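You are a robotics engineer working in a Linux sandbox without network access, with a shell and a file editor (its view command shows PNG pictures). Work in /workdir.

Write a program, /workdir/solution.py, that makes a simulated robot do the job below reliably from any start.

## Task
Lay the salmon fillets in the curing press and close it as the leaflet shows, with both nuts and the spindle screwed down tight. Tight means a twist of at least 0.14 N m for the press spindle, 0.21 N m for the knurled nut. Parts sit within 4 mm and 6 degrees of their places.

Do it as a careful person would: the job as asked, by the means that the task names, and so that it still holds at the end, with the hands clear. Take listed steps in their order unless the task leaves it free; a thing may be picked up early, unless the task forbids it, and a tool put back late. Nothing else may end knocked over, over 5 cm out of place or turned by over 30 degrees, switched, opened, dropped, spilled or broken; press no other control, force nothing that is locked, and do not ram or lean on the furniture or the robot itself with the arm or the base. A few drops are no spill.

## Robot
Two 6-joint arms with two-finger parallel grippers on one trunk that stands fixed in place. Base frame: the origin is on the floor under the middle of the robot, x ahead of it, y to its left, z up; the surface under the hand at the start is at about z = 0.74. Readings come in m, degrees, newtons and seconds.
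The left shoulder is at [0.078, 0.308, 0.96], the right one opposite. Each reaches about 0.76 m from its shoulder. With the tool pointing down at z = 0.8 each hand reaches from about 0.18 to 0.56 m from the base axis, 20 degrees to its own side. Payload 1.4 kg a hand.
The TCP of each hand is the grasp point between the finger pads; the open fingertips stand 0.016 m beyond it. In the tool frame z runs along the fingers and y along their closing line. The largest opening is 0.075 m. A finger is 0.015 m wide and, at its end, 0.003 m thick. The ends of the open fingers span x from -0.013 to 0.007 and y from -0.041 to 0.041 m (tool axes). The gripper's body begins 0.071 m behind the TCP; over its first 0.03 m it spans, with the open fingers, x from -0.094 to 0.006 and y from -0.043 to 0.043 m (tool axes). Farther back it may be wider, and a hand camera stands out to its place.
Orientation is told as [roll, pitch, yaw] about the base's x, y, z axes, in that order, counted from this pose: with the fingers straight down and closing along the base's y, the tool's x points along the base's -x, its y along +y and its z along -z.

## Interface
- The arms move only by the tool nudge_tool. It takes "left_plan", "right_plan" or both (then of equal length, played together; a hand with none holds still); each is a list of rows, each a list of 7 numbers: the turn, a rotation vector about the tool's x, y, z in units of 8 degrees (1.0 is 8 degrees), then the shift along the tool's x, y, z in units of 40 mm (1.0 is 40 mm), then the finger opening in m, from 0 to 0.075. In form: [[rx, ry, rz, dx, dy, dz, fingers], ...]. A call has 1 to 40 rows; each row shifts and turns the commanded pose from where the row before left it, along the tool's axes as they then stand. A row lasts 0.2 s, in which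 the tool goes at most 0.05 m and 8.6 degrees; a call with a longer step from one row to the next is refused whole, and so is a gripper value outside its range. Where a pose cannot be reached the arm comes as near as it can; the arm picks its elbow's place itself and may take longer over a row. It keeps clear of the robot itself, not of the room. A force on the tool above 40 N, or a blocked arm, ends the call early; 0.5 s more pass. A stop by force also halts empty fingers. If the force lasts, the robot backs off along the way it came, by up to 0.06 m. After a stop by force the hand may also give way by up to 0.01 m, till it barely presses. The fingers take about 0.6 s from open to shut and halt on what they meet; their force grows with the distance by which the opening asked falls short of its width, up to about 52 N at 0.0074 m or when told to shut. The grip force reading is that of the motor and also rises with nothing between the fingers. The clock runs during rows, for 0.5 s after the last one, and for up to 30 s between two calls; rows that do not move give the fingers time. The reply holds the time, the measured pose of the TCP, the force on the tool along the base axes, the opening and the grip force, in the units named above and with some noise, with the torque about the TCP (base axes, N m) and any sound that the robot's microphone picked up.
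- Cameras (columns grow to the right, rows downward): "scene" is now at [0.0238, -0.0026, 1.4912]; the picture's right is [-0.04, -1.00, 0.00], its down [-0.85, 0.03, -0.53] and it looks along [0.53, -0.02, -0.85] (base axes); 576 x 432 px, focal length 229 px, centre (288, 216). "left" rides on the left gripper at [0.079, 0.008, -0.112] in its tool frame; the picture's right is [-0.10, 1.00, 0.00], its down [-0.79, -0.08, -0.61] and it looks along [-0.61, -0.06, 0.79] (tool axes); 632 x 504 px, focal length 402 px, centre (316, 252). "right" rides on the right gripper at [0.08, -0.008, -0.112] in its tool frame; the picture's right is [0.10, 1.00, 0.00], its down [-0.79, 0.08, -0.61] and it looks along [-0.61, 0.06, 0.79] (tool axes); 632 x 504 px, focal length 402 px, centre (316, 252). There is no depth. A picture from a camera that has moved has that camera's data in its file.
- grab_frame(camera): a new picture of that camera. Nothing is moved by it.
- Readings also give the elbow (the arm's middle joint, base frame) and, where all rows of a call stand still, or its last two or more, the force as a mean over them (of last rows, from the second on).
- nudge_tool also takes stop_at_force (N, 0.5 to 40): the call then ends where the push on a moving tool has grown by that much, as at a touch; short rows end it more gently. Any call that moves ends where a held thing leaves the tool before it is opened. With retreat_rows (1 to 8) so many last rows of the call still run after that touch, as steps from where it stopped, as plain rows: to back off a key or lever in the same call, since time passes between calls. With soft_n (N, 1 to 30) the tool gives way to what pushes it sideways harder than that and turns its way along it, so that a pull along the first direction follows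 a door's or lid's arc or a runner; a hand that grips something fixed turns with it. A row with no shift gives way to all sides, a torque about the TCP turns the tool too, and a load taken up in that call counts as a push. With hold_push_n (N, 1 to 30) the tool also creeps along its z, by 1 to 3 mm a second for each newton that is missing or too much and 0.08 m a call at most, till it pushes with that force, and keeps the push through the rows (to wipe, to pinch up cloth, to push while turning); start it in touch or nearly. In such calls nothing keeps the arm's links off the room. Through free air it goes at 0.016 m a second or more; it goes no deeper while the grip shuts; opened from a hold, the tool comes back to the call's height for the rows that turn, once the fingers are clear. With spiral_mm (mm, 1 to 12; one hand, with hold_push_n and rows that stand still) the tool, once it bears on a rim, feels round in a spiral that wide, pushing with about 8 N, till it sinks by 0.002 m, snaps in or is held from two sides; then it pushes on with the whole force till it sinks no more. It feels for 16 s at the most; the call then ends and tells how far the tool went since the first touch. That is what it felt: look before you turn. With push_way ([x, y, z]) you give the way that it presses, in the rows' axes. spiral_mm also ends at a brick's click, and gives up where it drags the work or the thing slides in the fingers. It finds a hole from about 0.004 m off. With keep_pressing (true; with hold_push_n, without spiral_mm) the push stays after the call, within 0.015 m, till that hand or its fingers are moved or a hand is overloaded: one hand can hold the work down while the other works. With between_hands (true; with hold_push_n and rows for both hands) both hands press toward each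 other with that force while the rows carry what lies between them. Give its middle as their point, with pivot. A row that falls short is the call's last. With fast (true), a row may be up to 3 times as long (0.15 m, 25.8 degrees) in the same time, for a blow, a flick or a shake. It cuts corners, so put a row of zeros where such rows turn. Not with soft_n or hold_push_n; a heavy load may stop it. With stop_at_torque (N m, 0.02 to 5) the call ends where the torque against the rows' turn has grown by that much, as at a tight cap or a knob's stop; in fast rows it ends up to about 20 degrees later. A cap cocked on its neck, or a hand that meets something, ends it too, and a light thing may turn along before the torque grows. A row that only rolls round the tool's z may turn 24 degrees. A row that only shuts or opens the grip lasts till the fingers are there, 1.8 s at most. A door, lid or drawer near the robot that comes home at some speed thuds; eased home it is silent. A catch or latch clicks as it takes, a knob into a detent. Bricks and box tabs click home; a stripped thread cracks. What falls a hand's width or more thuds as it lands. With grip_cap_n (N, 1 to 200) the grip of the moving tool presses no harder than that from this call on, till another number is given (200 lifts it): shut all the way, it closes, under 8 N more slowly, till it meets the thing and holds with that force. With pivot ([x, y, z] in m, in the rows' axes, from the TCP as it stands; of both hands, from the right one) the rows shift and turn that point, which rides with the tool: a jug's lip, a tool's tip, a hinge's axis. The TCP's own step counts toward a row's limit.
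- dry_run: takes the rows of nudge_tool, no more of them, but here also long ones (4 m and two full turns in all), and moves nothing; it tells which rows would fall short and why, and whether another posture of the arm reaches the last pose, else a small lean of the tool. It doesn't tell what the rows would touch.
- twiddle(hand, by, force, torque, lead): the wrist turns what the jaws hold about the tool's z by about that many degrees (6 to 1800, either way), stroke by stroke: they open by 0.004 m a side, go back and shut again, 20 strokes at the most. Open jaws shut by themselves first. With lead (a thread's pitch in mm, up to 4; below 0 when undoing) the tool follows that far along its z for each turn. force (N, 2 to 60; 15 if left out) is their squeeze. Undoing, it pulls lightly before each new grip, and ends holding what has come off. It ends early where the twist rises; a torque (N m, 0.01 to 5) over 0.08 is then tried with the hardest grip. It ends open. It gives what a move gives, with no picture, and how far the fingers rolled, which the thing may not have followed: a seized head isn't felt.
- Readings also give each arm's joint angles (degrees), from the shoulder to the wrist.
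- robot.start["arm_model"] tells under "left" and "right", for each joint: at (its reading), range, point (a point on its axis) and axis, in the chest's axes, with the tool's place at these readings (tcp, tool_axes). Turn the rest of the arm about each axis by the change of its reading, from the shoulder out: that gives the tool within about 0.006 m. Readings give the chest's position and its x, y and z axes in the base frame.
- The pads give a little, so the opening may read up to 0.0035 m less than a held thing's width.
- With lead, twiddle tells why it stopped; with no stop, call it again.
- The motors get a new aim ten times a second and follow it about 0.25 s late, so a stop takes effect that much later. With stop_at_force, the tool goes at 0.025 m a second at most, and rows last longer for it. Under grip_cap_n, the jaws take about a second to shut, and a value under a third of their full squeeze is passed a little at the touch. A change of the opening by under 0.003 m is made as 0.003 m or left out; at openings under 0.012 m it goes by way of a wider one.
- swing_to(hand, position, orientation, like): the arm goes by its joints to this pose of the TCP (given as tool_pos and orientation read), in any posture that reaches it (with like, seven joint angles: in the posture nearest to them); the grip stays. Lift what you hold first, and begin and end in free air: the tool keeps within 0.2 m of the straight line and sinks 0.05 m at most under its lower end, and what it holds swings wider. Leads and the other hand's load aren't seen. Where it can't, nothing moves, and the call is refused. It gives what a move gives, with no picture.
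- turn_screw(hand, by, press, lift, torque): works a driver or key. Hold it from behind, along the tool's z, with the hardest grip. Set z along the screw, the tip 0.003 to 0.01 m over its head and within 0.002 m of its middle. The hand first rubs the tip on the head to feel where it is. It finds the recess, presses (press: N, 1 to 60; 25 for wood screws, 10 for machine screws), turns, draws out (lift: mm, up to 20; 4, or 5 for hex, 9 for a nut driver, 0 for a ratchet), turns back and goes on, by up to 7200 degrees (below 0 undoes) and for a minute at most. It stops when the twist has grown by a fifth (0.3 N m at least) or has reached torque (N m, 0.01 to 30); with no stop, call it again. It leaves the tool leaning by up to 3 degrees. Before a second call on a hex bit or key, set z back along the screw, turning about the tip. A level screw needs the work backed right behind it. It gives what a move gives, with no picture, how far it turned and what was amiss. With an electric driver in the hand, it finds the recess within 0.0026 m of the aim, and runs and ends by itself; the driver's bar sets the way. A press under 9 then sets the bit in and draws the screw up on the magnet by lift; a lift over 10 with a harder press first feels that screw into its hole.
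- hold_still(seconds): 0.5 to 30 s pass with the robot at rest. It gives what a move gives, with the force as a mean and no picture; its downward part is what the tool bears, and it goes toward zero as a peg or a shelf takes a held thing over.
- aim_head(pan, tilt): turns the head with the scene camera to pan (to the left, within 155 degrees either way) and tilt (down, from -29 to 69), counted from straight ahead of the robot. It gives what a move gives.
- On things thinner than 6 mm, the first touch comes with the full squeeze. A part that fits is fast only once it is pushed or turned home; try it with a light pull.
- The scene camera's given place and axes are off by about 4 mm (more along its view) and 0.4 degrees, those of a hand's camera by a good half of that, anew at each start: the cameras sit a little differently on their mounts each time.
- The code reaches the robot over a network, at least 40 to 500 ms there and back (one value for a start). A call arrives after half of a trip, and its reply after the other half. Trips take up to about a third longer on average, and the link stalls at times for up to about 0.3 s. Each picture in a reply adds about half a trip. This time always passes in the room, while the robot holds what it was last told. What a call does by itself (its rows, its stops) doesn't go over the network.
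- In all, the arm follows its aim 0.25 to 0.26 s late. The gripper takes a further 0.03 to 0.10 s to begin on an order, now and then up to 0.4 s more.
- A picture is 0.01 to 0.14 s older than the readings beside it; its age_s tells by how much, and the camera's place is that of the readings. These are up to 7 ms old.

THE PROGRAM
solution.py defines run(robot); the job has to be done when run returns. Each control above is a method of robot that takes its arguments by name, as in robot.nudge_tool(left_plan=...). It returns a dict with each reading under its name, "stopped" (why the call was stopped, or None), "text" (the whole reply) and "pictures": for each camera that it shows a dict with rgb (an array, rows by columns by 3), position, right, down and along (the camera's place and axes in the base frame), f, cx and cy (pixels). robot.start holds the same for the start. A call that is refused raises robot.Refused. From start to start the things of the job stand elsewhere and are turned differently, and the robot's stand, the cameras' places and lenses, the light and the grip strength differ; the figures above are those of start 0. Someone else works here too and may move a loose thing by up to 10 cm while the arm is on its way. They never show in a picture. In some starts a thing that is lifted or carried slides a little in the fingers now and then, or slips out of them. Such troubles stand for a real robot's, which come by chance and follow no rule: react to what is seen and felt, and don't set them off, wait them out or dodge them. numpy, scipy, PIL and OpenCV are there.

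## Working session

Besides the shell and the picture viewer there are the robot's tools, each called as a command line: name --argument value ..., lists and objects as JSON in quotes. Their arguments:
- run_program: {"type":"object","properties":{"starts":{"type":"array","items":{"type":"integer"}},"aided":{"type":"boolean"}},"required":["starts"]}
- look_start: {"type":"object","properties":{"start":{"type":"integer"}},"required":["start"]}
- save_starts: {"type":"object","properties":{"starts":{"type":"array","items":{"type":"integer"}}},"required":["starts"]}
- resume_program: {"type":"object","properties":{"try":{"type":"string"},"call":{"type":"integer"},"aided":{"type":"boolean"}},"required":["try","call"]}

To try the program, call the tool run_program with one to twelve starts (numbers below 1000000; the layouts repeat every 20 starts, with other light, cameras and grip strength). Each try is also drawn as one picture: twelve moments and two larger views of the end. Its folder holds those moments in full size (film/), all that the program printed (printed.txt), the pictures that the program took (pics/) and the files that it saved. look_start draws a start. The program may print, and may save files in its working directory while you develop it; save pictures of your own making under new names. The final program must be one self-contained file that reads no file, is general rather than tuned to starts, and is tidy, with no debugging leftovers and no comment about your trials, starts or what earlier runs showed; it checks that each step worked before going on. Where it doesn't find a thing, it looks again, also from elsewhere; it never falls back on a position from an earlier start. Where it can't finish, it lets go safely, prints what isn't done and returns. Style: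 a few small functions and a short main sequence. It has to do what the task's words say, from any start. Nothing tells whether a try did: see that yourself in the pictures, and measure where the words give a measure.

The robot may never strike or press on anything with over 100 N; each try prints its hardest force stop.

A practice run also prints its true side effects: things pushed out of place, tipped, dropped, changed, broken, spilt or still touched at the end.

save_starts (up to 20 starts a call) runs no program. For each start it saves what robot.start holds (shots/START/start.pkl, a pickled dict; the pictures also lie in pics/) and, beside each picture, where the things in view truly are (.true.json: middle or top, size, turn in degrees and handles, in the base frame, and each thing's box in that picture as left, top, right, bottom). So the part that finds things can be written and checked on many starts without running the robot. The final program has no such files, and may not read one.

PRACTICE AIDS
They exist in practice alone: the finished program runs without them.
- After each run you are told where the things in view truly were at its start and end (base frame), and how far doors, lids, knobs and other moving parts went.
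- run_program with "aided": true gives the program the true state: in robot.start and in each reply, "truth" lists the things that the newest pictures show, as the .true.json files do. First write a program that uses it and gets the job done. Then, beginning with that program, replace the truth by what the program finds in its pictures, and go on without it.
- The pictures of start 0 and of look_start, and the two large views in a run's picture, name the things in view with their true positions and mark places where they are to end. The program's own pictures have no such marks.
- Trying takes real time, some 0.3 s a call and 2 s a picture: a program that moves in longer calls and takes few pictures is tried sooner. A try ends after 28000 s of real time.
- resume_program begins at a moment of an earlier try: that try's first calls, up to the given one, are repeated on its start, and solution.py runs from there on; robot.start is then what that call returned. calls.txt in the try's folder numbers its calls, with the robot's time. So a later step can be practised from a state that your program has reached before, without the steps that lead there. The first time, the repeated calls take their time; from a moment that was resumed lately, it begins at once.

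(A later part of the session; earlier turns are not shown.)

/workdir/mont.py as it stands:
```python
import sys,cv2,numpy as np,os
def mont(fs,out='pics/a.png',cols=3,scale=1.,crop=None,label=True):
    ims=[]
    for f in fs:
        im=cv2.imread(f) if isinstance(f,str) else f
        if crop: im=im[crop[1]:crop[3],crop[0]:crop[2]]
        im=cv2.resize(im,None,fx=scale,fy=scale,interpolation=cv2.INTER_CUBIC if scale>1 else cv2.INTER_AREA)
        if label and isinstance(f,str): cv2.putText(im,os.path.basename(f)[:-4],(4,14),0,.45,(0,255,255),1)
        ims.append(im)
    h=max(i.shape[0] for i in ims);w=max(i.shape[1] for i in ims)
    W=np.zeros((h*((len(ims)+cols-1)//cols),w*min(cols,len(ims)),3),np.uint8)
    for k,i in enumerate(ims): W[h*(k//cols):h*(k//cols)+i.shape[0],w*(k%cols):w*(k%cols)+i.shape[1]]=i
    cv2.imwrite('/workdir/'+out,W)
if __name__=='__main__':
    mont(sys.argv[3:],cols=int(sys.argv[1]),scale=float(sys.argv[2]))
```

```bash
cd /workdir && tail -n +11 runs/015_start0/log.txt | cut -c1-170 | grep -v '^  '; tail -n +11 runs/015_start5/log.txt | cut -c1-170 | grep -v '^  '|head -60
```

```text
[ 32   68.0] SNAP survey
[ 32   68.0] TAKE dish [405.8 313.4 739.9] left cost 0.3 tilt -0 skew 0 swing 0 open 24 at [ 0.  57.8 24. ]
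[ 35   76.7] look l 0.2s w25.0 dish 0.85 err[-1. -1. -1.] tilt 0/0 | low:
[ 37   79.4] look l 0.1s w25.0 dish 0.76 err[-1. -1. -1.] tilt 0/0 | low:
[ 39   82.6] trim [ 1.  -1.9 -0.3]2.2 -> [-1.  -0.6 -0.4]1.4 2 calls
[ 42   85.8] look l 0.2s w2.7 dish 0.60 err[-0. -3.  1.] tilt 1/2 inhand [-6.3 57.4 27.7] | low:
[ 44   92.1] look r 0.2s w75.0 dish 0.68 err[-0.  3. -0.] tilt 2/1 inhand [-2.5 56.9 29.4] | low: sachet0.5
[ 45   92.1] look l 0.5s w2.7 dish 0.80 err[-0.  1.  0.] tilt 2/1 inhand [-3.7 57.2 28.2] | low: plate0.4 nut0.4
[ 46   94.8] trim [-1.3 -2.4  2.3]5.1 -> [1.1 0.  0.7]1.3 1 calls
[ 48   96.5] look r 0.2s w75.0 dish 0.65 err[-0.  0. -0.] tilt 1/1 inhand [-3.7 57.3 27.8] | low:
[ 49   96.5] look l 0.2s w2.7 dish 0.67 err[-0.  1. -1.] tilt 1/1 inhand [-2.4 57.4 28.2] | low:
[ 55  106.1] trim [-1.2 -0.9 -0.9]1.7 -> [-0.4 -0.8  0.5]1.4 6 calls
[ 57  107.6] look r 0.2s w75.0 dish 0.66 err[-1.  1. -0.] tilt 1/0 inhand [-2.9 57.5 28.5] | low:
[ 58  107.6] look l 0.2s w2.7 dish 0.85 err[-1.  1. -0.] tilt 0/0 inhand [-2.5 57.6 28.3] | low: nut0.5
[ 64  117.3] trim [ 1.6 -0.  -2.2]2.5 -> [-2.   0.5 -0.4]2.5 6 calls
[ 66  119.0] look r 0.2s w75.0 dish 0.74 err[-1. -1. -1.] tilt 1/0 inhand [-2.9 58.  27.9] | low:
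[ 67  119.0] look l 0.2s w2.7 dish 0.61 err[-1. -0. -1.] tilt 1/0 inhand [-2.2 57.6 28.6] | low:
[ 70  122.9] look l 0.3s w10.7 dish 0.76 err[-1. -1.  1.] tilt 1/0 | low: plate0.5
[ 71  122.9] look r 1.0s w75.0 dish 0.57 err[-1. -1.  1.] tilt 1/0 | low:
[ 71  122.9] SEATED dish [0.  0.4 2.3] turn -0.1 lean 1.0
[ 72  125.7] SNAP 0 curing dish
[ 72  125.7] TAKE rack [548.3 311.6 739.9] left cost 2.6 tilt 30 skew 0 swing 0 open 54 at [84.2  0.  45. ]
[ 75  135.7] look l 0.2s w53.7 rack 0.88 err[-0.  1. -1.] tilt 0/0 | low:
[ 77  138.3] look l 0.2s w53.7 rack 0.81 err[-0.  1. -1.] tilt 0/0 | low:
[ 78  140.2] trim [-2.2 -0.7 -1.6]2.5 -> [0.6 0.3 0.4]0.8 1 calls
[ 81  143.8] look l 0.3s w31.2 rack 0.75 err[-0.  1.  1.] tilt 0/0 inhand [91.7 -1.2  1.3] | low:
[ 81  143.8] PRINT drain rack: the drain rack cannot be put in place with this grip
[ 81  143.8] SPOT [440. 300. 740.] 1
[ 82  150.9]    ! nudge_tool stopped in row 28 (left hand): the held thing left the tool; the commanded pose is now the measured one
[ 82  150.9] PRINT drain rack: the left arm was stopped: stopped in row 28 (left hand): the held thing left the tool; the commanded pose is now the measured one
[ 84  154.4] Traceback (most recent call last):
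Refused: row 1 steps farther than a row can; nothing moved

[ 84  154.4] END cpu 16
[ 32   66.3] SNAP survey
[ 32   66.3] TAKE dish [370.2 413.1 739.9] left cost 0.2 tilt -0 skew 0 swing 0 open 24 at [ -0.  -57.8  24. ]
[ 35   73.0] look l 0.2s w24.1 dish 0.75 err[ 1. -0. -0.] tilt 0/0 | low:
[ 37   75.5] look l 0.2s w24.1 dish 0.86 err[ 1. -0. -0.] tilt 0/0 | low:
[ 39   78.8] trim [ 2.3 -1.6 -0.4]2.9 -> [0.4 0.1 0.3]0.6 2 calls
[ 42   81.8] look l 0.3s w2.7 dish 0.84 err[ 1. -1. -1.] tilt 0/0 inhand [-2.3 58.1 28.8] | low:
[ 45   92.2] look r 0.3s w75.0 dish 0.76 err[ 1.  3. -0.] tilt 2/2 inhand [ 0.3 57.7 28.3] | low:
[ 46   92.2] look l 0.2s w2.7 dish 0.83 err[0. 2. 1.] tilt 2/2 inhand [-1.6 57.6 26.5] | low:
[ 47   94.3] trim [ 7.6  1.3 -0.1]8.9 -> [-2.1  1.3 -0.2]3.1 1 calls
[ 48   94.3] look r 0.2s w75.0 dish 0.75 err[1. 4. 0.] tilt 2/2 inhand [-0.5 57.3 27. ] | low:
[ 49   94.3] look l 0.2s w2.7 dish 0.84 err[1. 3. 1.] tilt 2/2 inhand [-1.4 57.6 26.3] | low:
[ 51   96.7] look r 0.2s w75.0 dish 0.83 err[-1.  1. -0.] tilt 1/1 inhand [-1.6 57.3 26.2] | low:
[ 52   96.7] look l 0.2s w2.7 dish 0.93 err[-1.  1. -1.] tilt 1/1 inhand [-1.8 57.4 26.7] | low:
[ 55  101.7] trim [ 1.8 -2.1  0.2]2.8 -> [ 0.4  0.7 -0.8]0.9 3 calls
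[ 57  103.1] look r 0.2s w75.0 dish 0.79 err[ 1.  1. -1.] tilt 0/0 inhand [-3.1 57.1 27.3] | low:
[ 58  103.1] look l 0.2s w2.7 dish 0.85 err[ 1.  1. -0.] tilt 0/0 inhand [-2.6 57.5 26.8] | low:
[ 59  105.2] trim [-1.2  0.9  0.9]1.8 -> [-0.5  0.   0.6]0.7 1 calls
[ 61  106.8] look r 0.2s w75.0 dish 0.85 err[ 0.  1. -1.] tilt 0/0 inhand [-3.1 57.8 26.6] | low:
[ 62  106.8] look l 0.2s w2.7 dish 0.96 err[ 0.  1. -1.] tilt 0/0 inhand [-2.4 57.6 26.6] | low:
[ 65  110.6] look l 0.2s w10.6 dish 0.81 err[0. 1. 1.] tilt 1/0 | low:
[ 66  110.6] look r 0.2s w75.0 dish 0.66 err[0. 0. 0.] tilt 1/0 | low:
[ 66  110.6] SEATED dish [-0.5  0.2  1.9] turn 0.1 lean 1.1
[ 67  112.5] SNAP 0 curing dish
[ 67  112.5] TAKE rack [515.7 379.  740.1] left cost 2.7 tilt 38 skew 0 swing 0 open 54 at [84.2  0.  45. ]
[ 70  122.4] look l 0.2s w54.3 rack 0.99 err[ 1.  0. -0.] tilt 0/0 | low:
[ 72  124.9] look l 0.2s w54.3 rack 0.78 err[ 1.  0. -0.] tilt 0/0 | low:
[ 75  128.3] look l 0.4s w31.2 rack 0.83 err[ 2.  0. -0.] tilt 0/0 inhand [ 91.3  -1.1 -10.7] | low:
[ 78  139.7] look r 0.2s w75.0 rack 0.96 err[ 0. -1.  1.] tilt 0/0 inhand [ 91.2  -0.9 -10.4] | low:
[ 79  139.7] look l 0.3s w31.2 rack 0.75 err[ 0. -0.  0.] tilt 0/0 inhand [ 91.3  -1.1 -10.2] | low:
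[ 81  142.4] look r 0.4s w75.0 rack 0.99 err[-0. -1.  0.] tilt 0/0 inhand [ 91.1  -0.8 -10.3] | low: collar0.3
[ 82  142.4] look l 0.3s w31.2 rack 0.75 err[ 0. -0.  0.] tilt 0/0 inhand [ 91.3  -1.  -10.3] | low:
[ 88  151.9] trim [-0.3 -0.8 -0.3]1.1 -> [ 0.6  0.4 -0.7]0.9 6 calls
[ 90  153.8] look r 0.2s w75.0 rack 0.95 err[ 1.  0. -1.] tilt 0/0 inhand [91.2 -1.6 -9.7] | low:
[ 91  153.8] look l 0.3s w31.2 rack 0.75 err[ 1. -0. -0.] tilt 0/0 inhand [ 91.4  -1.  -10.2] | low:
[ 94  158.9] trim [1.2 1.1 0.2]1.7 -> [ 0.7  0.3 -0.1]1.0 3 calls
[ 96  160.5] look r 0.2s w75.0 rack 0.97 err[ 0.  1. -1.] tilt 0/0 inhand [ 91.2  -0.8 -10.4] | low:
[ 97  160.5] look l 0.3s w31.2 rack 0.76 err[ 0.  0. -0.] tilt 0/0 inhand [ 91.4  -1.  -10.4] | low:
[100  164.2] look l 0.3s w39.1 rack 0.91 err[0. 1. 0.] tilt 0/0 | low:
[101  164.2] look r 0.3s w75.0 rack 0.97 err[ 0.  0. -0.] tilt 0/0 | low: collar0.2
[101  164.2] SEATED rack [0.4 0.8 2.7] turn -0.1 lean 0.2
[102  166.3] SNAP 1 drain rack
[102  166.3] TAKE sachet [329.2  98.8 740.1] left cost 2.6 tilt -0 skew 0 swing 0 open 35 at [0.  0.  9.5]
[104  169.8] look l 0.4s w35.2 sachet 0.92 err[-1.  1.  0.] tilt 0/0 | low: board0.4
[106  172.6] look l 0.2s w35.2 sachet 0.91 err[-1.  1.  0.] tilt 0/0 | low: dish0.1
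[109  177.3] look l 0.2s w21.9 sachet 1.00 err[0. 2. 1.] tilt 1/0 inhand [-2.1  0.2 16.7] | low:
[109  177.3] PRINT juniper sachet: the juniper sachet cannot be put in place with this grip
[109  177.3] PRINT juniper sachet: there is no place to set the juniper sachet down
[109  177.3] PRINT juniper sachet: there is no place to set the juniper sachet down
[109  177.3] PRINT juniper sachet: there is no place to set the juniper sachet down
[109  177.3] PRINT juniper sachet: there is no place to set the juniper sachet down
[109  177.3] PRINT juniper sachet: there is no place to set the juniper sachet down
[109  177.3] PRINT juniper sachet: there is no place to set the juniper sachet down
[109  177.3] PRINT juniper sachet: there is no place to set the juniper sachet down
[109  177.3] PRINT juniper sachet: there is no place to set the juniper sachet down
[109  177.3] PRINT juniper sachet: there is no place to set the juniper sachet down
[109  177.3] Traceback (most recent call last):
<run_path>.Trouble: the juniper sachet is not in its place

[109  177.3] END cpu 27
```

```bash
cd /workdir && tail -n 22 runs/015_start0/log.txt | cut -c1-150; tail -n 6 runs/015_start0/calls_full.txt | cut -c1-420; python3 mont.py 3 .5 runs/015_start0/d0081.jpg runs/015_start0/film/10* runs/015_start0/film/11* runs/015_start5/d0101.jpg runs/015_start5/d0106.jpg runs/015_start5/d0079.jpg
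```

```text
    if (view := next(pictures, None)) is None:
                ~~~~^^^^^^^^^^^^^^^^
  File "solution.py", line 1208, in views
    yield self.overview()
          ~~~~~~~~~~~~~^^
  File "solution.py", line 1202, in overview
    arm.follow(*route(self.world, arm, arm.home))
    ~~~~~~~~~~^^^^^^^^^^^^^^^^^^^^^^^^^^^^^^^^^^^
  File "solution.py", line 827, in follow
    reply = self.send(aims + aims[-1:] * rest)
  File "solution.py", line 798, in send
    reply = self.robot.nudge_tool(**{f'{self.name}_plan': np.array(rows).tolist()}, **options)
  File "solution.py", line 1453, in call
    r = getattr(s.r, name)(**kw); s.time = r.get('time', s.time); s.truth = r.get('truth') if name == 'grab_frame' else s.truth
           ~~~~~~~~~~~~^^
Refused: row 1 steps farther than a row can; nothing moved

[ 84  154.4] END cpu 16
81 grab_frame {'camera': 'left'} 
    taken
82 nudge_tool {'left_plan': 30} 
    time: 150.9 | left_tool_pos: [0.5244, 0.2992, 0.8146] | left_orientation: [-2.7, -29.7, 2.2] | left_force: [-0.2, -0.5, 0.6] | left_wrist_torque: [0.04, -0.06, 0.05] | left_width: 0.0 | left_grasp_force: 35.4 | left_joint angles: [-0.7, 34.3, 0.0, 101.3, 14.6, 88.0, 1.2] | left_elbow: [0.229, 0.302, 1.1779] | right_tool_pos: [0.4058, -0.1809, 1.0148] | right_orientation: [1.5, -40.5, 71.3] | right_force: [0.4, 0.
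83 nudge_tool {'left_plan': 14} 
    time: 154.4 | left_tool_pos: [0.2264, 0.4793, 1.0372] | left_orientation: [-0.5, -8.9, 50.1] | left_force: [-0.6, -0.3, -0.7] | left_mean force: [-0.33, 0.26, -2.05] | left_wrist_torque: [0.02, -0.06, -0.01] | left_width: 0.0 | left_grasp_force: 35.3 | left_joint angles: [-47.6, -3.2, 0.0, 93.7, 80.6, 89.9, 2.5] | left_elbow: [0.064, 0.304, 1.224] | right_tool_pos: [0.4058, -0.1809, 1.0148] | right_orientation: [
```

View /workdir/pics/a.png

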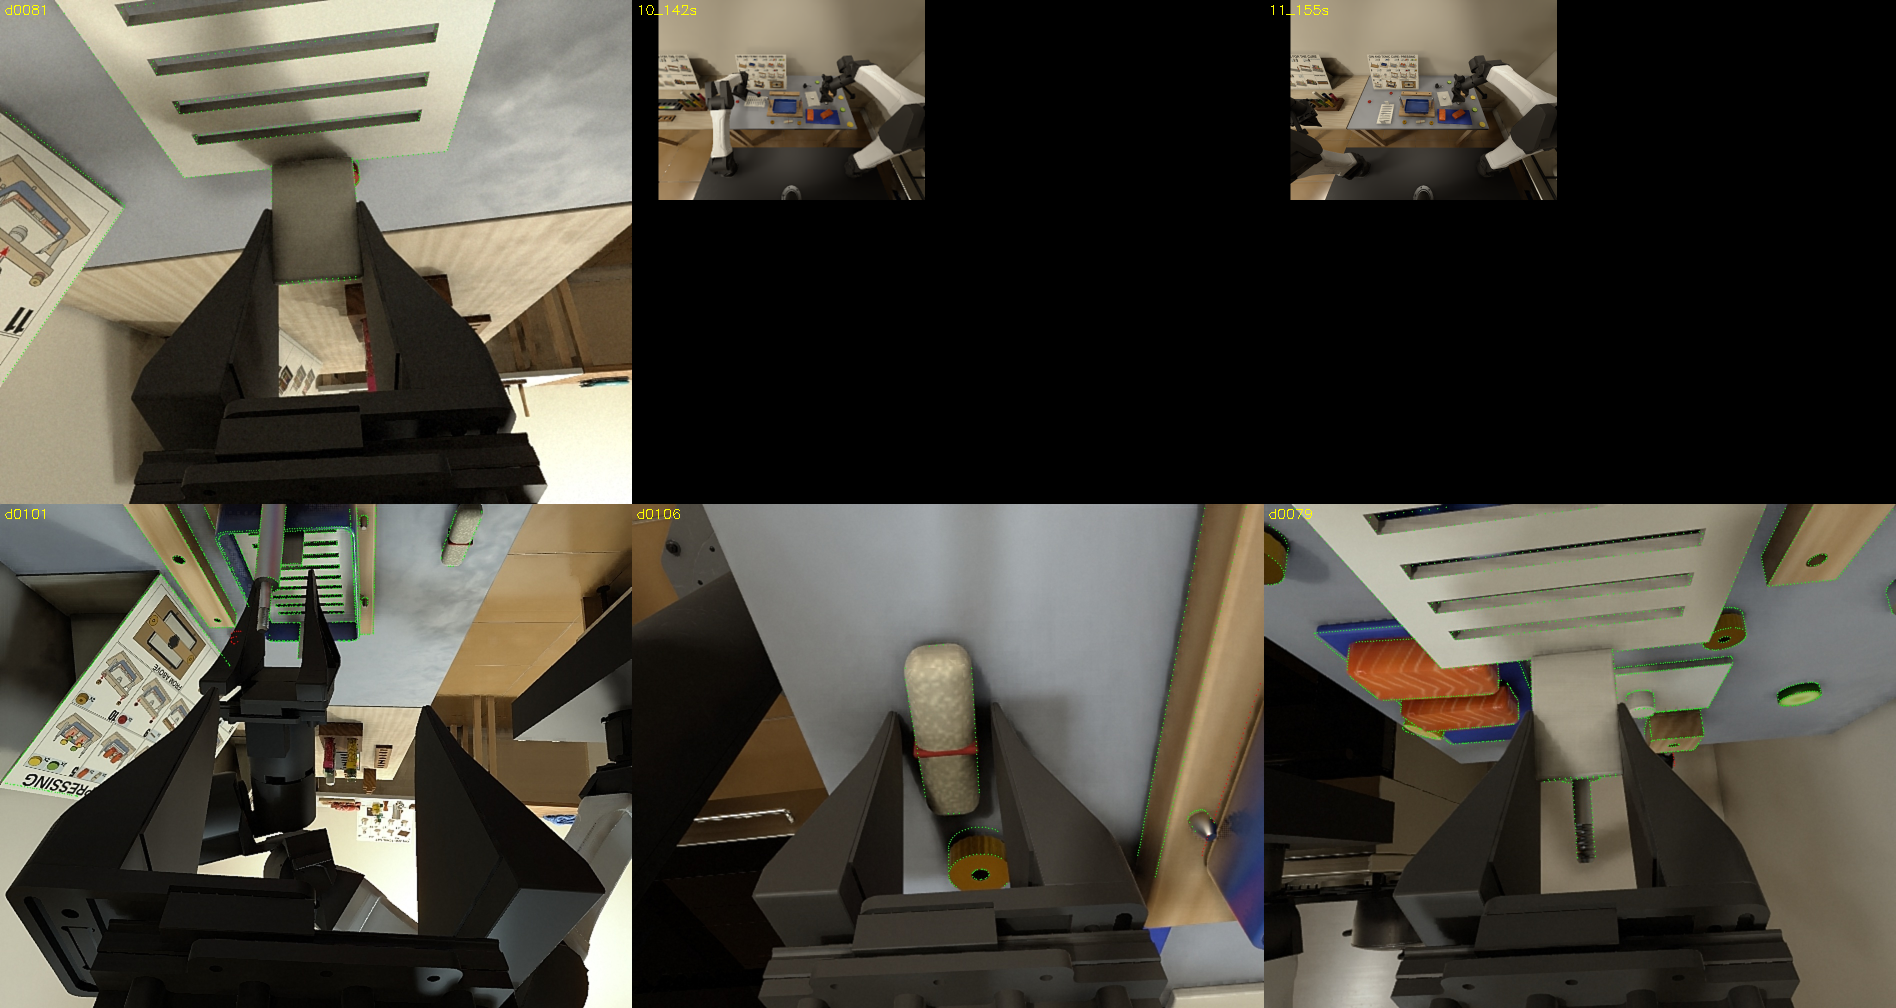

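```bash
cd /workdir && wc -l src/*.py dev.py && cat build.sh && cat src/a_geom.py
```

```text
  236 src/a_geom.py
  217 src/b_see.py
  127 src/c_arm.py
  185 src/d_world.py
  104 src/e_move.py
  284 src/f_plan.py
  101 src/g_cell.py
  120 src/h_skill.py
   55 src/m_main.py
  106 dev.py
 1535 total
#!/bin/bash
# build.sh [experiment.py]: dev build; with "final" the plain program
cd /workdir
if [ "$1" = final ]; then cat src/*.py > solution.py; else (echo "import os; os.environ['OMP_NUM_THREADS']=os.environ['OPENBLAS_NUM_THREADS']='1'"; cat src/*.py dev.py $1) > solution.py; fi
python3 -c "import ast;ast.parse(open('solution.py').read())" && wc -l solution.py
"""Packs the curing press as its leaflet shows and screws it down.

Every part has a small solid model. Its outline is fitted in the pictures, and one Kalman filter keeps the
parts' poses together with the arms' own errors. Grips and paths are chosen by reach and clearance.
Poses are 4x4 matrices in the base frame, lengths are metres (mm in the tables) and angles degrees.
"""
import collections
import functools
import itertools

import cv2
import numpy as np
from numpy.linalg import inv, norm, solve
from scipy.spatial.transform import Rotation

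TABLE = .74
UP = np.array([0, 0, 1.])
DOWNWARD = np.diag([-1., 1., -1., 1.])


class Trouble(Exception):
    """A step did not work."""


# ---------------------------------------------------------------- poses

def frame(R=np.eye(3), p=(0, 0, 0)):
    T = np.eye(4)
    T[:3, :3], T[:3, 3] = R, p
    return T


def shift(x=0., y=0., z=0.):
    return frame(p=(x, y, z))


def spin(axis, degrees):
    T = np.eye(4)
    i, j = {'x': (1, 2), 'y': (2, 0), 'z': (0, 1)}[axis]
    T[i, i] = T[j, j] = np.cos(np.radians(degrees))
    T[j, i] = np.sin(np.radians(degrees))
    T[i, j] = -T[j, i]
    return T


def twist(x):
    """The pose for a shift x[:3] and a rotation vector x[3:] in radians."""
    return frame(cv2.Rodrigues(np.array(x[3:], float))[0], x[:3])


def untwist(T):
    return np.r_[T[:3, 3], Rotation.from_matrix(T[:3, :3]).as_rotvec()]


def adjoint(T):
    R = T[:3, :3]
    return np.block([[R, np.cross(T[:3, 3], R.T).T], [0 * R, R]])


def apply(T, points):
    return np.asarray(points) @ T[:3, :3].T + T[:3, 3]


def heading(v):
    return np.degrees(np.arctan2(v[1], v[0]))


def wrap(degrees, period=360):
    return (degrees + period / 2) % period - period / 2


def lean(T):
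    return np.degrees(np.arccos(np.clip(T[2, 2], -1, 1)))


def level(T, z):
    """T set flat at the height z."""
    return shift(T[0, 3], T[1, 3], z) @ spin('z', heading(T[:3, 0]))


def between(A, B, steps):
    """Even steps from A, left out, to B."""
    x = untwist(inv(A) @ B)
    return [A @ twist(x * i / steps) for i in range(1, steps + 1)]


def hand_pose(p, azimuth, tilt, roll=0.):
    """The tool at p, leaning from straight down by tilt toward the azimuth, and rolled about itself."""
    return shift(*p) @ spin('z', azimuth) @ spin('y', -tilt) @ spin('z', roll) @ DOWNWARD


def spread(mm, degrees):
    """Standard deviations of a pose."""
    return np.r_[np.ones(3) * mm / 1000, np.radians(np.ones(3) * degrees)]


# ---------------------------------------------------------------- models of the parts

def slab(a, b, z0, z1, marks, r=0., x=0., y=0.):
    """An a by b prism with corners rounded by r. Its marks: s solid, t top rim, b bottom rim, v sides,
    h rim of a hole, o only the outline shows, r all edges are rounded by r, k six lobes."""
    return np.array([x, y, a / 2, b / 2, r, z0, z1]) / 1000, marks


def drum(d, z0, z1, marks, x=0., y=0.):
    return slab(d, d, z0, z1, marks, d / 2, x, y)


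def contour(x, y, a, b, r):
    arc = np.linspace(0, np.pi / 2, 8 if r else 1)
    corners = np.array([[1, 1], [-1, 1], [-1, -1], [1, -1]]) * [a - r, b - r] + [x, y]
    points = np.vstack([c + r * np.c_[np.cos(arc + k * np.pi / 2), np.sin(arc + k * np.pi / 2)]
                        for k, c in enumerate(corners)])
    return points[norm(points - np.roll(points, 1, 0), axis=1) > 1e-6]


def edges_of(size, marks):
    """Rows of point, direction, the two faces' normals, whether it shows only as an outline, and its radius."""
    x, y, a, b, r, z0, z1 = size
    radius = r if 'r' in marks else 0.
    ring = contour(x, y, a - radius, b - radius, r - radius)
    if 'k' in marks:
        ring *= 1 + .07 * np.cos(6 * np.arctan2(ring[:, 1:], ring[:, :1]))
    z0, z1 = z0 + radius, z1 - radius
    sides = np.roll(ring, -1, 0) - ring
    normals = np.c_[sides[:, 1], -sides[:, 0], 0 * sides[:, 0]] / norm(sides, axis=1)[:, None]
    lines = []
    for p, side, n, before in zip(ring, sides, normals, np.roll(normals, 1, 0)):
        if 't' in marks or 'h' in marks:
            lines.append((np.r_[p, z1], np.r_[side, 0], UP, UP if 'h' in marks else n, 'o' in marks))
        if 'b' in marks:
            lines.append((np.r_[p, z0], np.r_[side, 0], -UP, n, 'o' in marks))
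        if 'v' in marks:
            lines.append((np.r_[p, z0], UP * (z1 - z0), before, n, r > 0))
    return [np.r_[p + d * (i + .5) / count, d / norm(d), n1, n2, smooth, radius]
            for p, d, n1, n2, smooth in lines for count in [max(1, round(norm(d) / .002))] for i in range(count)]


def faces_of(size):
    """The planes that bound a solid, with a sphere round it."""
    x, y, a, b, r, z0, z1 = size
    angles = np.arange(0, 2 * np.pi, np.pi / (10 if r else 2))
    n = np.c_[np.cos(angles), np.sin(angles), 0 * angles]
    offsets = n[:, :2] @ [x, y] + abs(n[:, :2]) @ [a - r, b - r] + r
    return (np.vstack([n, UP, -UP]), np.r_[offsets, z1, -z0],
            np.array([x, y, (z0 + z1) / 2]), norm([a, b, (z1 - z0) / 2]))


def skin_of(size, step):
    """Points on a solid's top, bottom and sides."""
    x, y, a, b, r, z0, z1 = size
    axes = [np.linspace(lo, hi, 2 + int((hi - lo) / step)) for lo, hi in ((-a, a), (-b, b), (z0, z1))]
    points = np.array(list(itertools.product(*axes)))
    points = points[(abs(points[:, 0]) == a) | (abs(points[:, 1]) == b) | np.isin(points[:, 2], (z0, z1))]
    core = np.clip(points[:, :2], [r - a, r - b], [a - r, b - r])
    out = points[:, :2] - core
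    points[:, :2] = core + out * np.minimum(1, r / (norm(out, axis=1, keepdims=True) + 1e-9)) + [x, y]
    return points


class Kind:
    """A sort of part: its colour, its model and how rough that is (mm), the turn after which it looks the
    same (0 if round), and the ways in which it can lie on the table."""

    def __init__(self, name, colour, pieces, period=180, rough=.15, rests=(np.eye(4),)):
        self.name, self.colour, self.period, self.rough, self.rests = name, colour, period, rough, rests
        self.body, self.pieces = pieces[0][0], pieces
        self.height, self.bears = max(size[6] for size, _ in pieces), self.body[2] > .04
        self.edges = np.array([row for piece in pieces for row in edges_of(*piece)])
        self.solids = np.array([size for size, marks in pieces if 's' in marks])
        self.faces = [faces_of(size) for size in self.solids]
        self.radius = max(norm(centre) + r for _, _, centre, r in self.faces)
        self.skin = np.vstack([skin_of(size, max(.01, self.radius / 15)) for size in self.solids])
        self.box = (self.skin.max(0) + self.skin.min(0)) / 2, np.ptp(self.skin, axis=0) / 2

    def stances(self):
        """The poses in which it may lie at a spot."""
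        step = np.clip(.7 / self.radius, 4, 15)
        return [spin('z', turn) @ rest for rest in self.rests
                for turn in np.arange(0, 360 if lean(rest) else self.period or 1, step)
                if self is not LEAFLET or abs(wrap(turn)) < 15]

    def distance(self, points):
        """Signed distance of points in the part's frame from the part."""
        x, y, a, b, r, z0, z1 = self.solids.T[:, :, None]
        dx, dy = abs(points[:, 0] - x) - a + r, abs(points[:, 1] - y) - b + r
        flat = np.hypot(np.maximum(dx, 0), np.maximum(dy, 0)) + np.minimum(np.maximum(dx, dy), 0) - r
        dz = np.maximum(points[:, 2] - z1, z0 - points[:, 2])
        return (np.hypot(np.maximum(flat, 0), np.maximum(dz, 0)) + np.minimum(np.maximum(flat, dz), 0)).min(0)

    def hides(self, eye, points):
        """Which points the part hides from the eye, all in the part's frame."""
        hidden = np.zeros(len(points), bool)
        length = norm(points - eye, axis=1)
        rays = (points - eye) / length[:, None]
        for normals, offsets, centre, radius in self.faces:
            k = np.flatnonzero(norm(centre - eye) ** 2 - (rays @ (centre - eye)) ** 2 < radius ** 2)
            slope = rays[k] @ normals.T + 1e-12
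            t = (offsets - .0003 - normals @ eye) / slope
            enter, leave = np.where(slope < 0, t, 0).max(1), np.where(slope > 0, t, 9).min(1)
            hidden[k] |= enter < np.minimum(leave, length[k] - .0005)
        return hidden


ENDS = (-1, 1)
STUD_X = 118
BASE = Kind('press base', 'wood', [
    slab(280, 150, 4.5, 22.5, 'stbv'),
    *(drum(17.6, 22.5, 128.3, 'stbv', s * STUD_X) for s in ENDS),
    *(drum(7.7, 128.3, 163, 'sv', s * STUD_X) for s in ENDS),
    *(drum(7, 22.5, 29.5, 'sbv', s * x, y) for s in ENDS for x, y in ((97.6, 0), (60, 64.6), (60, -64.6)))])
DISH = Kind('curing dish', 'blue', [
    slab(184, 118, 0, 36, 'tbv', 11), slab(179, 113, 0, 36, 'h', 8.5), slab(184, 118, 0, 2.5, 's', 11),
    *(slab(174, 2.5, 0, 36, 's', y=s * 57.75) for s in ENDS),
    *(slab(2.5, 108, 0, 36, 's', x=s * 90.75) for s in ENDS)])
RACK = Kind('drain rack', 'white', [
    slab(172, 106, 0, 8.3, 'st'), *(slab(5, 79, 0, 8.3, 'h', x=16 * i) for i in range(-4, 5)),
    *(slab(3, 32, 8.3, 58, 'stv', x=s * 84.2) for s in ENDS)])
SACHET = Kind('juniper sachet', 'linen', [slab(69.5, 22, 0, 18.5, 'stbvor', 7.5)], rough=.6)
FILLET = Kind('salmon fillet', 'salmon', [slab(94, 47, 0, 26, 'stbvor', 4)], rough=.8)
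LEMON = Kind('lemon slice', 'yellow', [drum(42, 0, 9.8, 'stbv')], 0, .3)
CUCUMBER = Kind('cucumber slice', 'green', [drum(40.5, 0, 9.8, 'stbv')], 0, .3)
PLATE = Kind('press plate', 'white', [slab(156, 104, 0, 7, 'stbv'), drum(27.5, 7, 26, 'stbv')])
CAP = Kind('thrust cap', 'steel', [drum(37.2, 0, 14.5, 'stbv')], 0)
BEAM = Kind('press beam', 'wood', [
    slab(272, 38, 0, 20, 'stbv'), drum(12, 0, 20, 'h'), *(drum(8.5, 0, 20, 'h', s * STUD_X) for s in ENDS)])
COLLAR = Kind('collar', 'red', [drum(28, 0, 9, 'stbv'), drum(8.3, 0, 9, 'h')], 0)
NUT = Kind('knurled nut', 'brass', [drum(30, 0, 16, 'stbv'), drum(8, 0, 16, 'h')], 0)
LYING = shift(-.06, 0, .0058) @ spin('y', 74)
SPINDLE = Kind('press spindle', 'black', [
    drum(45, 61, 74, 'stbvok'), drum(20, 52, 61, 'sbvo'), drum(11.6, 0, 52, 'sbvo')], 60, .4, (LYING, np.eye(4)))
BLOCK = Kind('spindle block', 'wood', [slab(60, 60, 0, 34, 'stbv'), drum(13, 0, 34, 'h')], 90)
BOARD = Kind('cutting board', 'blue salmon yellow green', [slab(260, 126, 0, 8, 'st', 3)], rough=2)
HAND = Kind('hand', 'black', [slab(104, 100, -240, -62, 's', x=-44), slab(60, 100, -62, 16, 's', x=-22),
                              slab(95, 36, -130, -95, 's', x=47)])
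LEAFLET = Kind('leaflet', 'white', [slab(297, 420, -4, 0, 'st', x=148.5)], 360, 6, (shift(z=.004) @ spin('y', -60),))
```

```bash
cd /workdir && cat src/b_see.py
```

```text
# ---------------------------------------------------------------- what is believed, and how surely

class Belief:
    """The joint covariance of everything that is estimated. Each node corrects itself by a slice of the state."""

    def __init__(self):
        self.nodes, self.cov = [], np.zeros((0, 0))

    def add(self, node, sigma):
        node.at = np.arange(len(sigma)) + len(self.cov)
        self.cov = np.pad(self.cov, (0, len(sigma)))
        self.nodes.append(node)
        self.loosen(node.at, sigma)

    def loosen(self, at, sigma, keep=0.):
        """Keeps only a share of what is known about these states."""
        self.cov[at] *= keep
        self.cov[:, at] *= keep
        self.cov[at, at] += (1 - keep ** 2) * np.square(sigma)

    def reset(self, node, sigma, axes=np.eye(3)):
        """Forgets what was known of a pose; its doubt is now sigma along these axes."""
        self.loosen(node.at, np.zeros(6))
        A = adjoint(frame(axes))
        self.cov[np.ix_(node.at, node.at)] = A @ np.diag(sigma ** 2) @ A.T

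    def widen(self, node, sigma):
        self.cov[node.at, node.at] += sigma ** 2

    def fuse(self, H, info, evidence):
        gain = self.cov @ H.T @ inv(np.eye(6) + info @ H @ self.cov @ H.T)
        step = gain @ evidence
        for node in self.nodes:
            node.correct(step[node.at])
        self.cov -= gain @ info @ H @ self.cov
        self.cov = (self.cov + self.cov.T) / 2


class Thing:
    """A part. While an arm holds it, its place counts from that arm's tool."""

    def __init__(self, kind, place):
        self.kind, self.place, self.holder, self.placed = kind, place, None, kind is BASE

    @property
    def loose(self):
        return not self.holder and not self.placed

    @property
    def pose(self):
        return self.holder.tool @ self.place if self.holder else self.place

    def correct(self, step):
        self.place = self.place @ twist(step)


class Head:
    """The scene camera."""
    SIGMA = spread((4, 4, 7), .4)

    def __init__(self, belief):
        self.name, self.error, self.told, self.white = 'scene', np.zeros(6), np.eye(4), None
        belief.add(self, self.SIGMA)

    @property
    def camera(self):
        return self.told @ twist(self.error)

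    def take_place(self, told):
        self.told = told

    def sensitivity(self):
        return adjoint(self.camera)

    def correct(self, step):
        self.error += step


# ---------------------------------------------------------------- pictures

class View:
    """A picture, with the arm or head that took it."""

    def __init__(self, picture, owner):
        self.rgb, self.owner, self.tints = picture['rgb'], owner, None
        self.f, self.centre = picture['f'], np.array([picture['cx'], picture['cy']]) - .5
        U, _, V = np.linalg.svd(np.c_[picture['right'], picture['down'], picture['along']])
        owner.take_place(frame(U @ V, picture['position']))
        smooth = cv2.GaussianBlur(self.rgb.astype(np.float32) + 25, (0, 0), .8)
        grey = smooth.mean(2, keepdims=True)
        self.image = grey + 2 * (smooth - grey)
        gx, gy = (cv2.Sobel(self.image, cv2.CV_32F, *o, scale=.125) / grey for o in ((1, 0), (0, 1)))
        xx, xy, yy = (gx * gx).mean(2), (gx * gy).mean(2), (gy * gy).mean(2)
        size = np.sqrt(xx + yy) + 1e-6
        self.grain = np.dstack([xx - yy, 2 * xy]) / (size * (size + .03))[..., None]
        self.free = np.pad(np.ones(np.array(grey.shape[:2]) - 6, np.uint8), 3)

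    def pixels(self, points):
        """Where points in the camera's frame show."""
        return points[..., :2] / np.maximum(points[..., 2:], .01) * self.f + self.centre

    def project(self, points):
        """Where points of the room show."""
        return self.pixels(apply(inv(self.owner.camera), points))

    def sample(self, image, pixels):
        x, y = (np.clip(np.round(pixels[..., i]).astype(int), 0, image.shape[1 - i] - 1) for i in (0, 1))
        return image[y, x]

    def cover(self, points):
        """Masks a convex body, given in the camera's frame."""
        hull = cv2.convexHull(np.round(self.pixels(points)).astype(np.int32))
        cv2.fillConvexPoly(self.free, hull, 0)
        cv2.polylines(self.free, [hull], True, 0, 6)

    def blank(self, image, things):
        """The image with the hand and these things wiped out."""
        image = image * self.free
        for thing in things:
            local = apply(inv(self.owner.camera) @ thing.pose, skin_of(thing.kind.body, .02))
            if (local[:, 2] > .03).any():
                cv2.fillConvexPoly(image, cv2.convexHull(self.pixels(local[local[:, 2] > .03]).round().astype(np.int32)), 0)
        return image

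    def visible(self, points, things):
        """Which points of the room are in plain view."""
        camera = self.owner.camera
        local = apply(inv(camera), points)
        k = np.flatnonzero((local[:, 2] > .03) & (self.sample(self.free, self.pixels(local)) > 0))
        for thing in things:
            if len(k):
                back = inv(thing.pose)
                k = k[~thing.kind.hides(apply(back, camera[:3, 3]), apply(back, points[k]))]
        return k

    def outline(self, thing, things):
        """The thing's edge points in view and their directions, in its own frame."""
        pose, rows = thing.pose, thing.kind.edges
        C = inv(self.owner.camera) @ pose
        points, along, n1, n2 = (rows[:, i:i + 3] for i in (0, 3, 6, 9))
        rays = inv(C)[:3, 3] - points
        first, second = (rays * n1).sum(1) > 0, (rays * n2).sum(1) > 0
        out = np.cross(along, rays)
        out *= (np.sign((out * (n1 + n2)).sum(1)) / (norm(out, axis=1) + 1e-9))[:, None]
        points = points + out * rows[:, 13:]
        k = np.flatnonzero(np.where(rows[:, 12] > 0, first != second, first | second))
        cells = np.round(self.pixels(apply(C, points[k])) / 2.5).astype(int) @ [1, 9999]
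        k = k[np.unique(cells, return_index=True)[1]]
        if thing.kind is SPINDLE:
            k = k[~thing.kind.hides(inv(C)[:3, 3], (points + .0025 * out - rays)[k])]
        k = k[self.visible(apply(pose, points[k]), [t for t in things if t is not thing or not rows[0, 12]])]
        return points[k], along[k]

    def trace(self, points, along, C):
        """Pixels, normals, and how the edges move along their normals as the thing shifts and turns."""
        local = apply(C, points)
        pixels = self.pixels(local)
        tangent = self.pixels(local + 1e-4 * along @ C[:3, :3].T) - pixels
        n = tangent[:, ::-1] * [1, -1] / (norm(tangent, axis=1, keepdims=True) + 1e-9)
        g = self.f / local[:, 2:] * np.c_[n, -(n * local[:, :2]).sum(1) / local[:, 2]] @ C[:3, :3]
        return pixels, n, np.c_[g, np.cross(points, g)]

    def edges(self, pixels, n, reach):
        """The offset along n to the likeliest edge, and its contrast."""
        d = np.arange(-reach - 1, reach + 1.01, .5)
        line = pixels[:, None] + n[:, None] * d[:, None]
        profile = sum(cv2.remap(self.image, (line + o * n[:, None, ::-1] * [1, -1]).astype(np.float32), None,
                                cv2.INTER_LINEAR, borderMode=cv2.BORDER_REPLICATE) for o in (-1, 0, 1))
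        slope = np.sqrt(((profile[:, 2:] - profile[:, :-2]) ** 2).mean(2))
        peak = (slope[:, 1:-1] >= slope[:, 2:]) & (slope[:, 1:-1] > slope[:, :-2])
        contrast = peak * slope[:, 1:-1] / profile[:, 2:-2].mean(2)
        i, j = np.arange(len(n)), (np.sqrt(contrast) * np.exp(-(d[2:-2] / reach) ** 2)).argmax(1)
        a, b, c = slope[i, j], slope[i, j + 1], slope[i, j + 2]
        offset = d[j + 2] + .25 * (a - c) / np.minimum(a - 2 * b + c, -1e-9) * peak[i, j]
        return offset, contrast[i, j] * self.sample(self.free, pixels)

    def slide(self, points, along, C, cov, reach):
        """Tries likely poses and shifts in the picture; gives the pixels where the outline lies best on edges."""
        grain = cv2.GaussianBlur(self.grain * self.free[..., None], (0, 0), .8 + reach / 40)
        grain = np.pad(grain, ((reach, reach), (reach, reach), (0, 0)))
        middle = self.pixels(apply(C, points)).mean(0)
        far = np.hypot(*np.ogrid[-reach:reach + 1, -reach:reach + 1]) / reach
        draws = np.random.default_rng(0).multivariate_normal(np.zeros(6), cov, min(reach, 40), check_valid='ignore')
        best = (-np.inf, None)
        for error in [np.zeros(6), *draws]:
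            pixels, n, _ = self.trace(points, along, C @ twist(error))
            pixels += middle - pixels.mean(0)
            k = np.flatnonzero(self.sample(self.free, pixels))[::1 + len(n) // 150]
            score = np.zeros(far.shape)
            for (x, y), (a, b) in zip(np.round(pixels[k]).astype(int), n[k]):
                score += grain[y:y + 2 * reach + 1, x:x + 2 * reach + 1] @ np.float32([a * a - b * b, 2 * a * b])
            score = score / (len(k) + 1) - .06 * far ** 2
            if score.max() > best[0]:
                best = score.max(), pixels + np.unravel_index(score.argmax(), score.shape)[::-1] - reach
        return best[1]

    def fit(self, points, along, C, cov):
        """Fits an outline whose pose C is off by cov. Gives the error of C, the fit's information matrix and
        evidence vector, and the share of the outline that lies on edges."""
        prior, error = inv(cov), np.zeros(6)
        J = self.trace(points, along, C)[2]
        doubt = np.sqrt(((J @ cov) * J).sum(1).max())
        if doubt > 1.2:
            goal = self.slide(points, along, C, cov, int(min(3 * doubt + 2, 90)))
            for _ in range(3):
                pixels, n, J = self.trace(points, along, C @ twist(error))
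                error += solve(J.T @ J + prior, J.T @ ((goal - pixels) * n).sum(1) - prior @ error)
        for reach in (8, 8, 6, 5, 4, 3, 3, 2, 2)[0 if doubt > 12 else 3 if doubt > 3 else 5:]:
            pixels, n, J = self.trace(points, along, C @ twist(error))
            offset, contrast = self.edges(pixels, n, reach)
            weight = np.minimum(contrast / .06, 1) ** 2 / (1 + (offset / (.4 * reach)) ** 2) ** 2
            info = J.T @ (J * weight[:, None])
            evidence = J.T @ (weight * offset) + info @ error
            error = solve(info + prior, evidence)
        return error, info, evidence, np.mean(np.minimum(contrast / .03, 1) ** 2 * (abs(offset) < 1.2))
```

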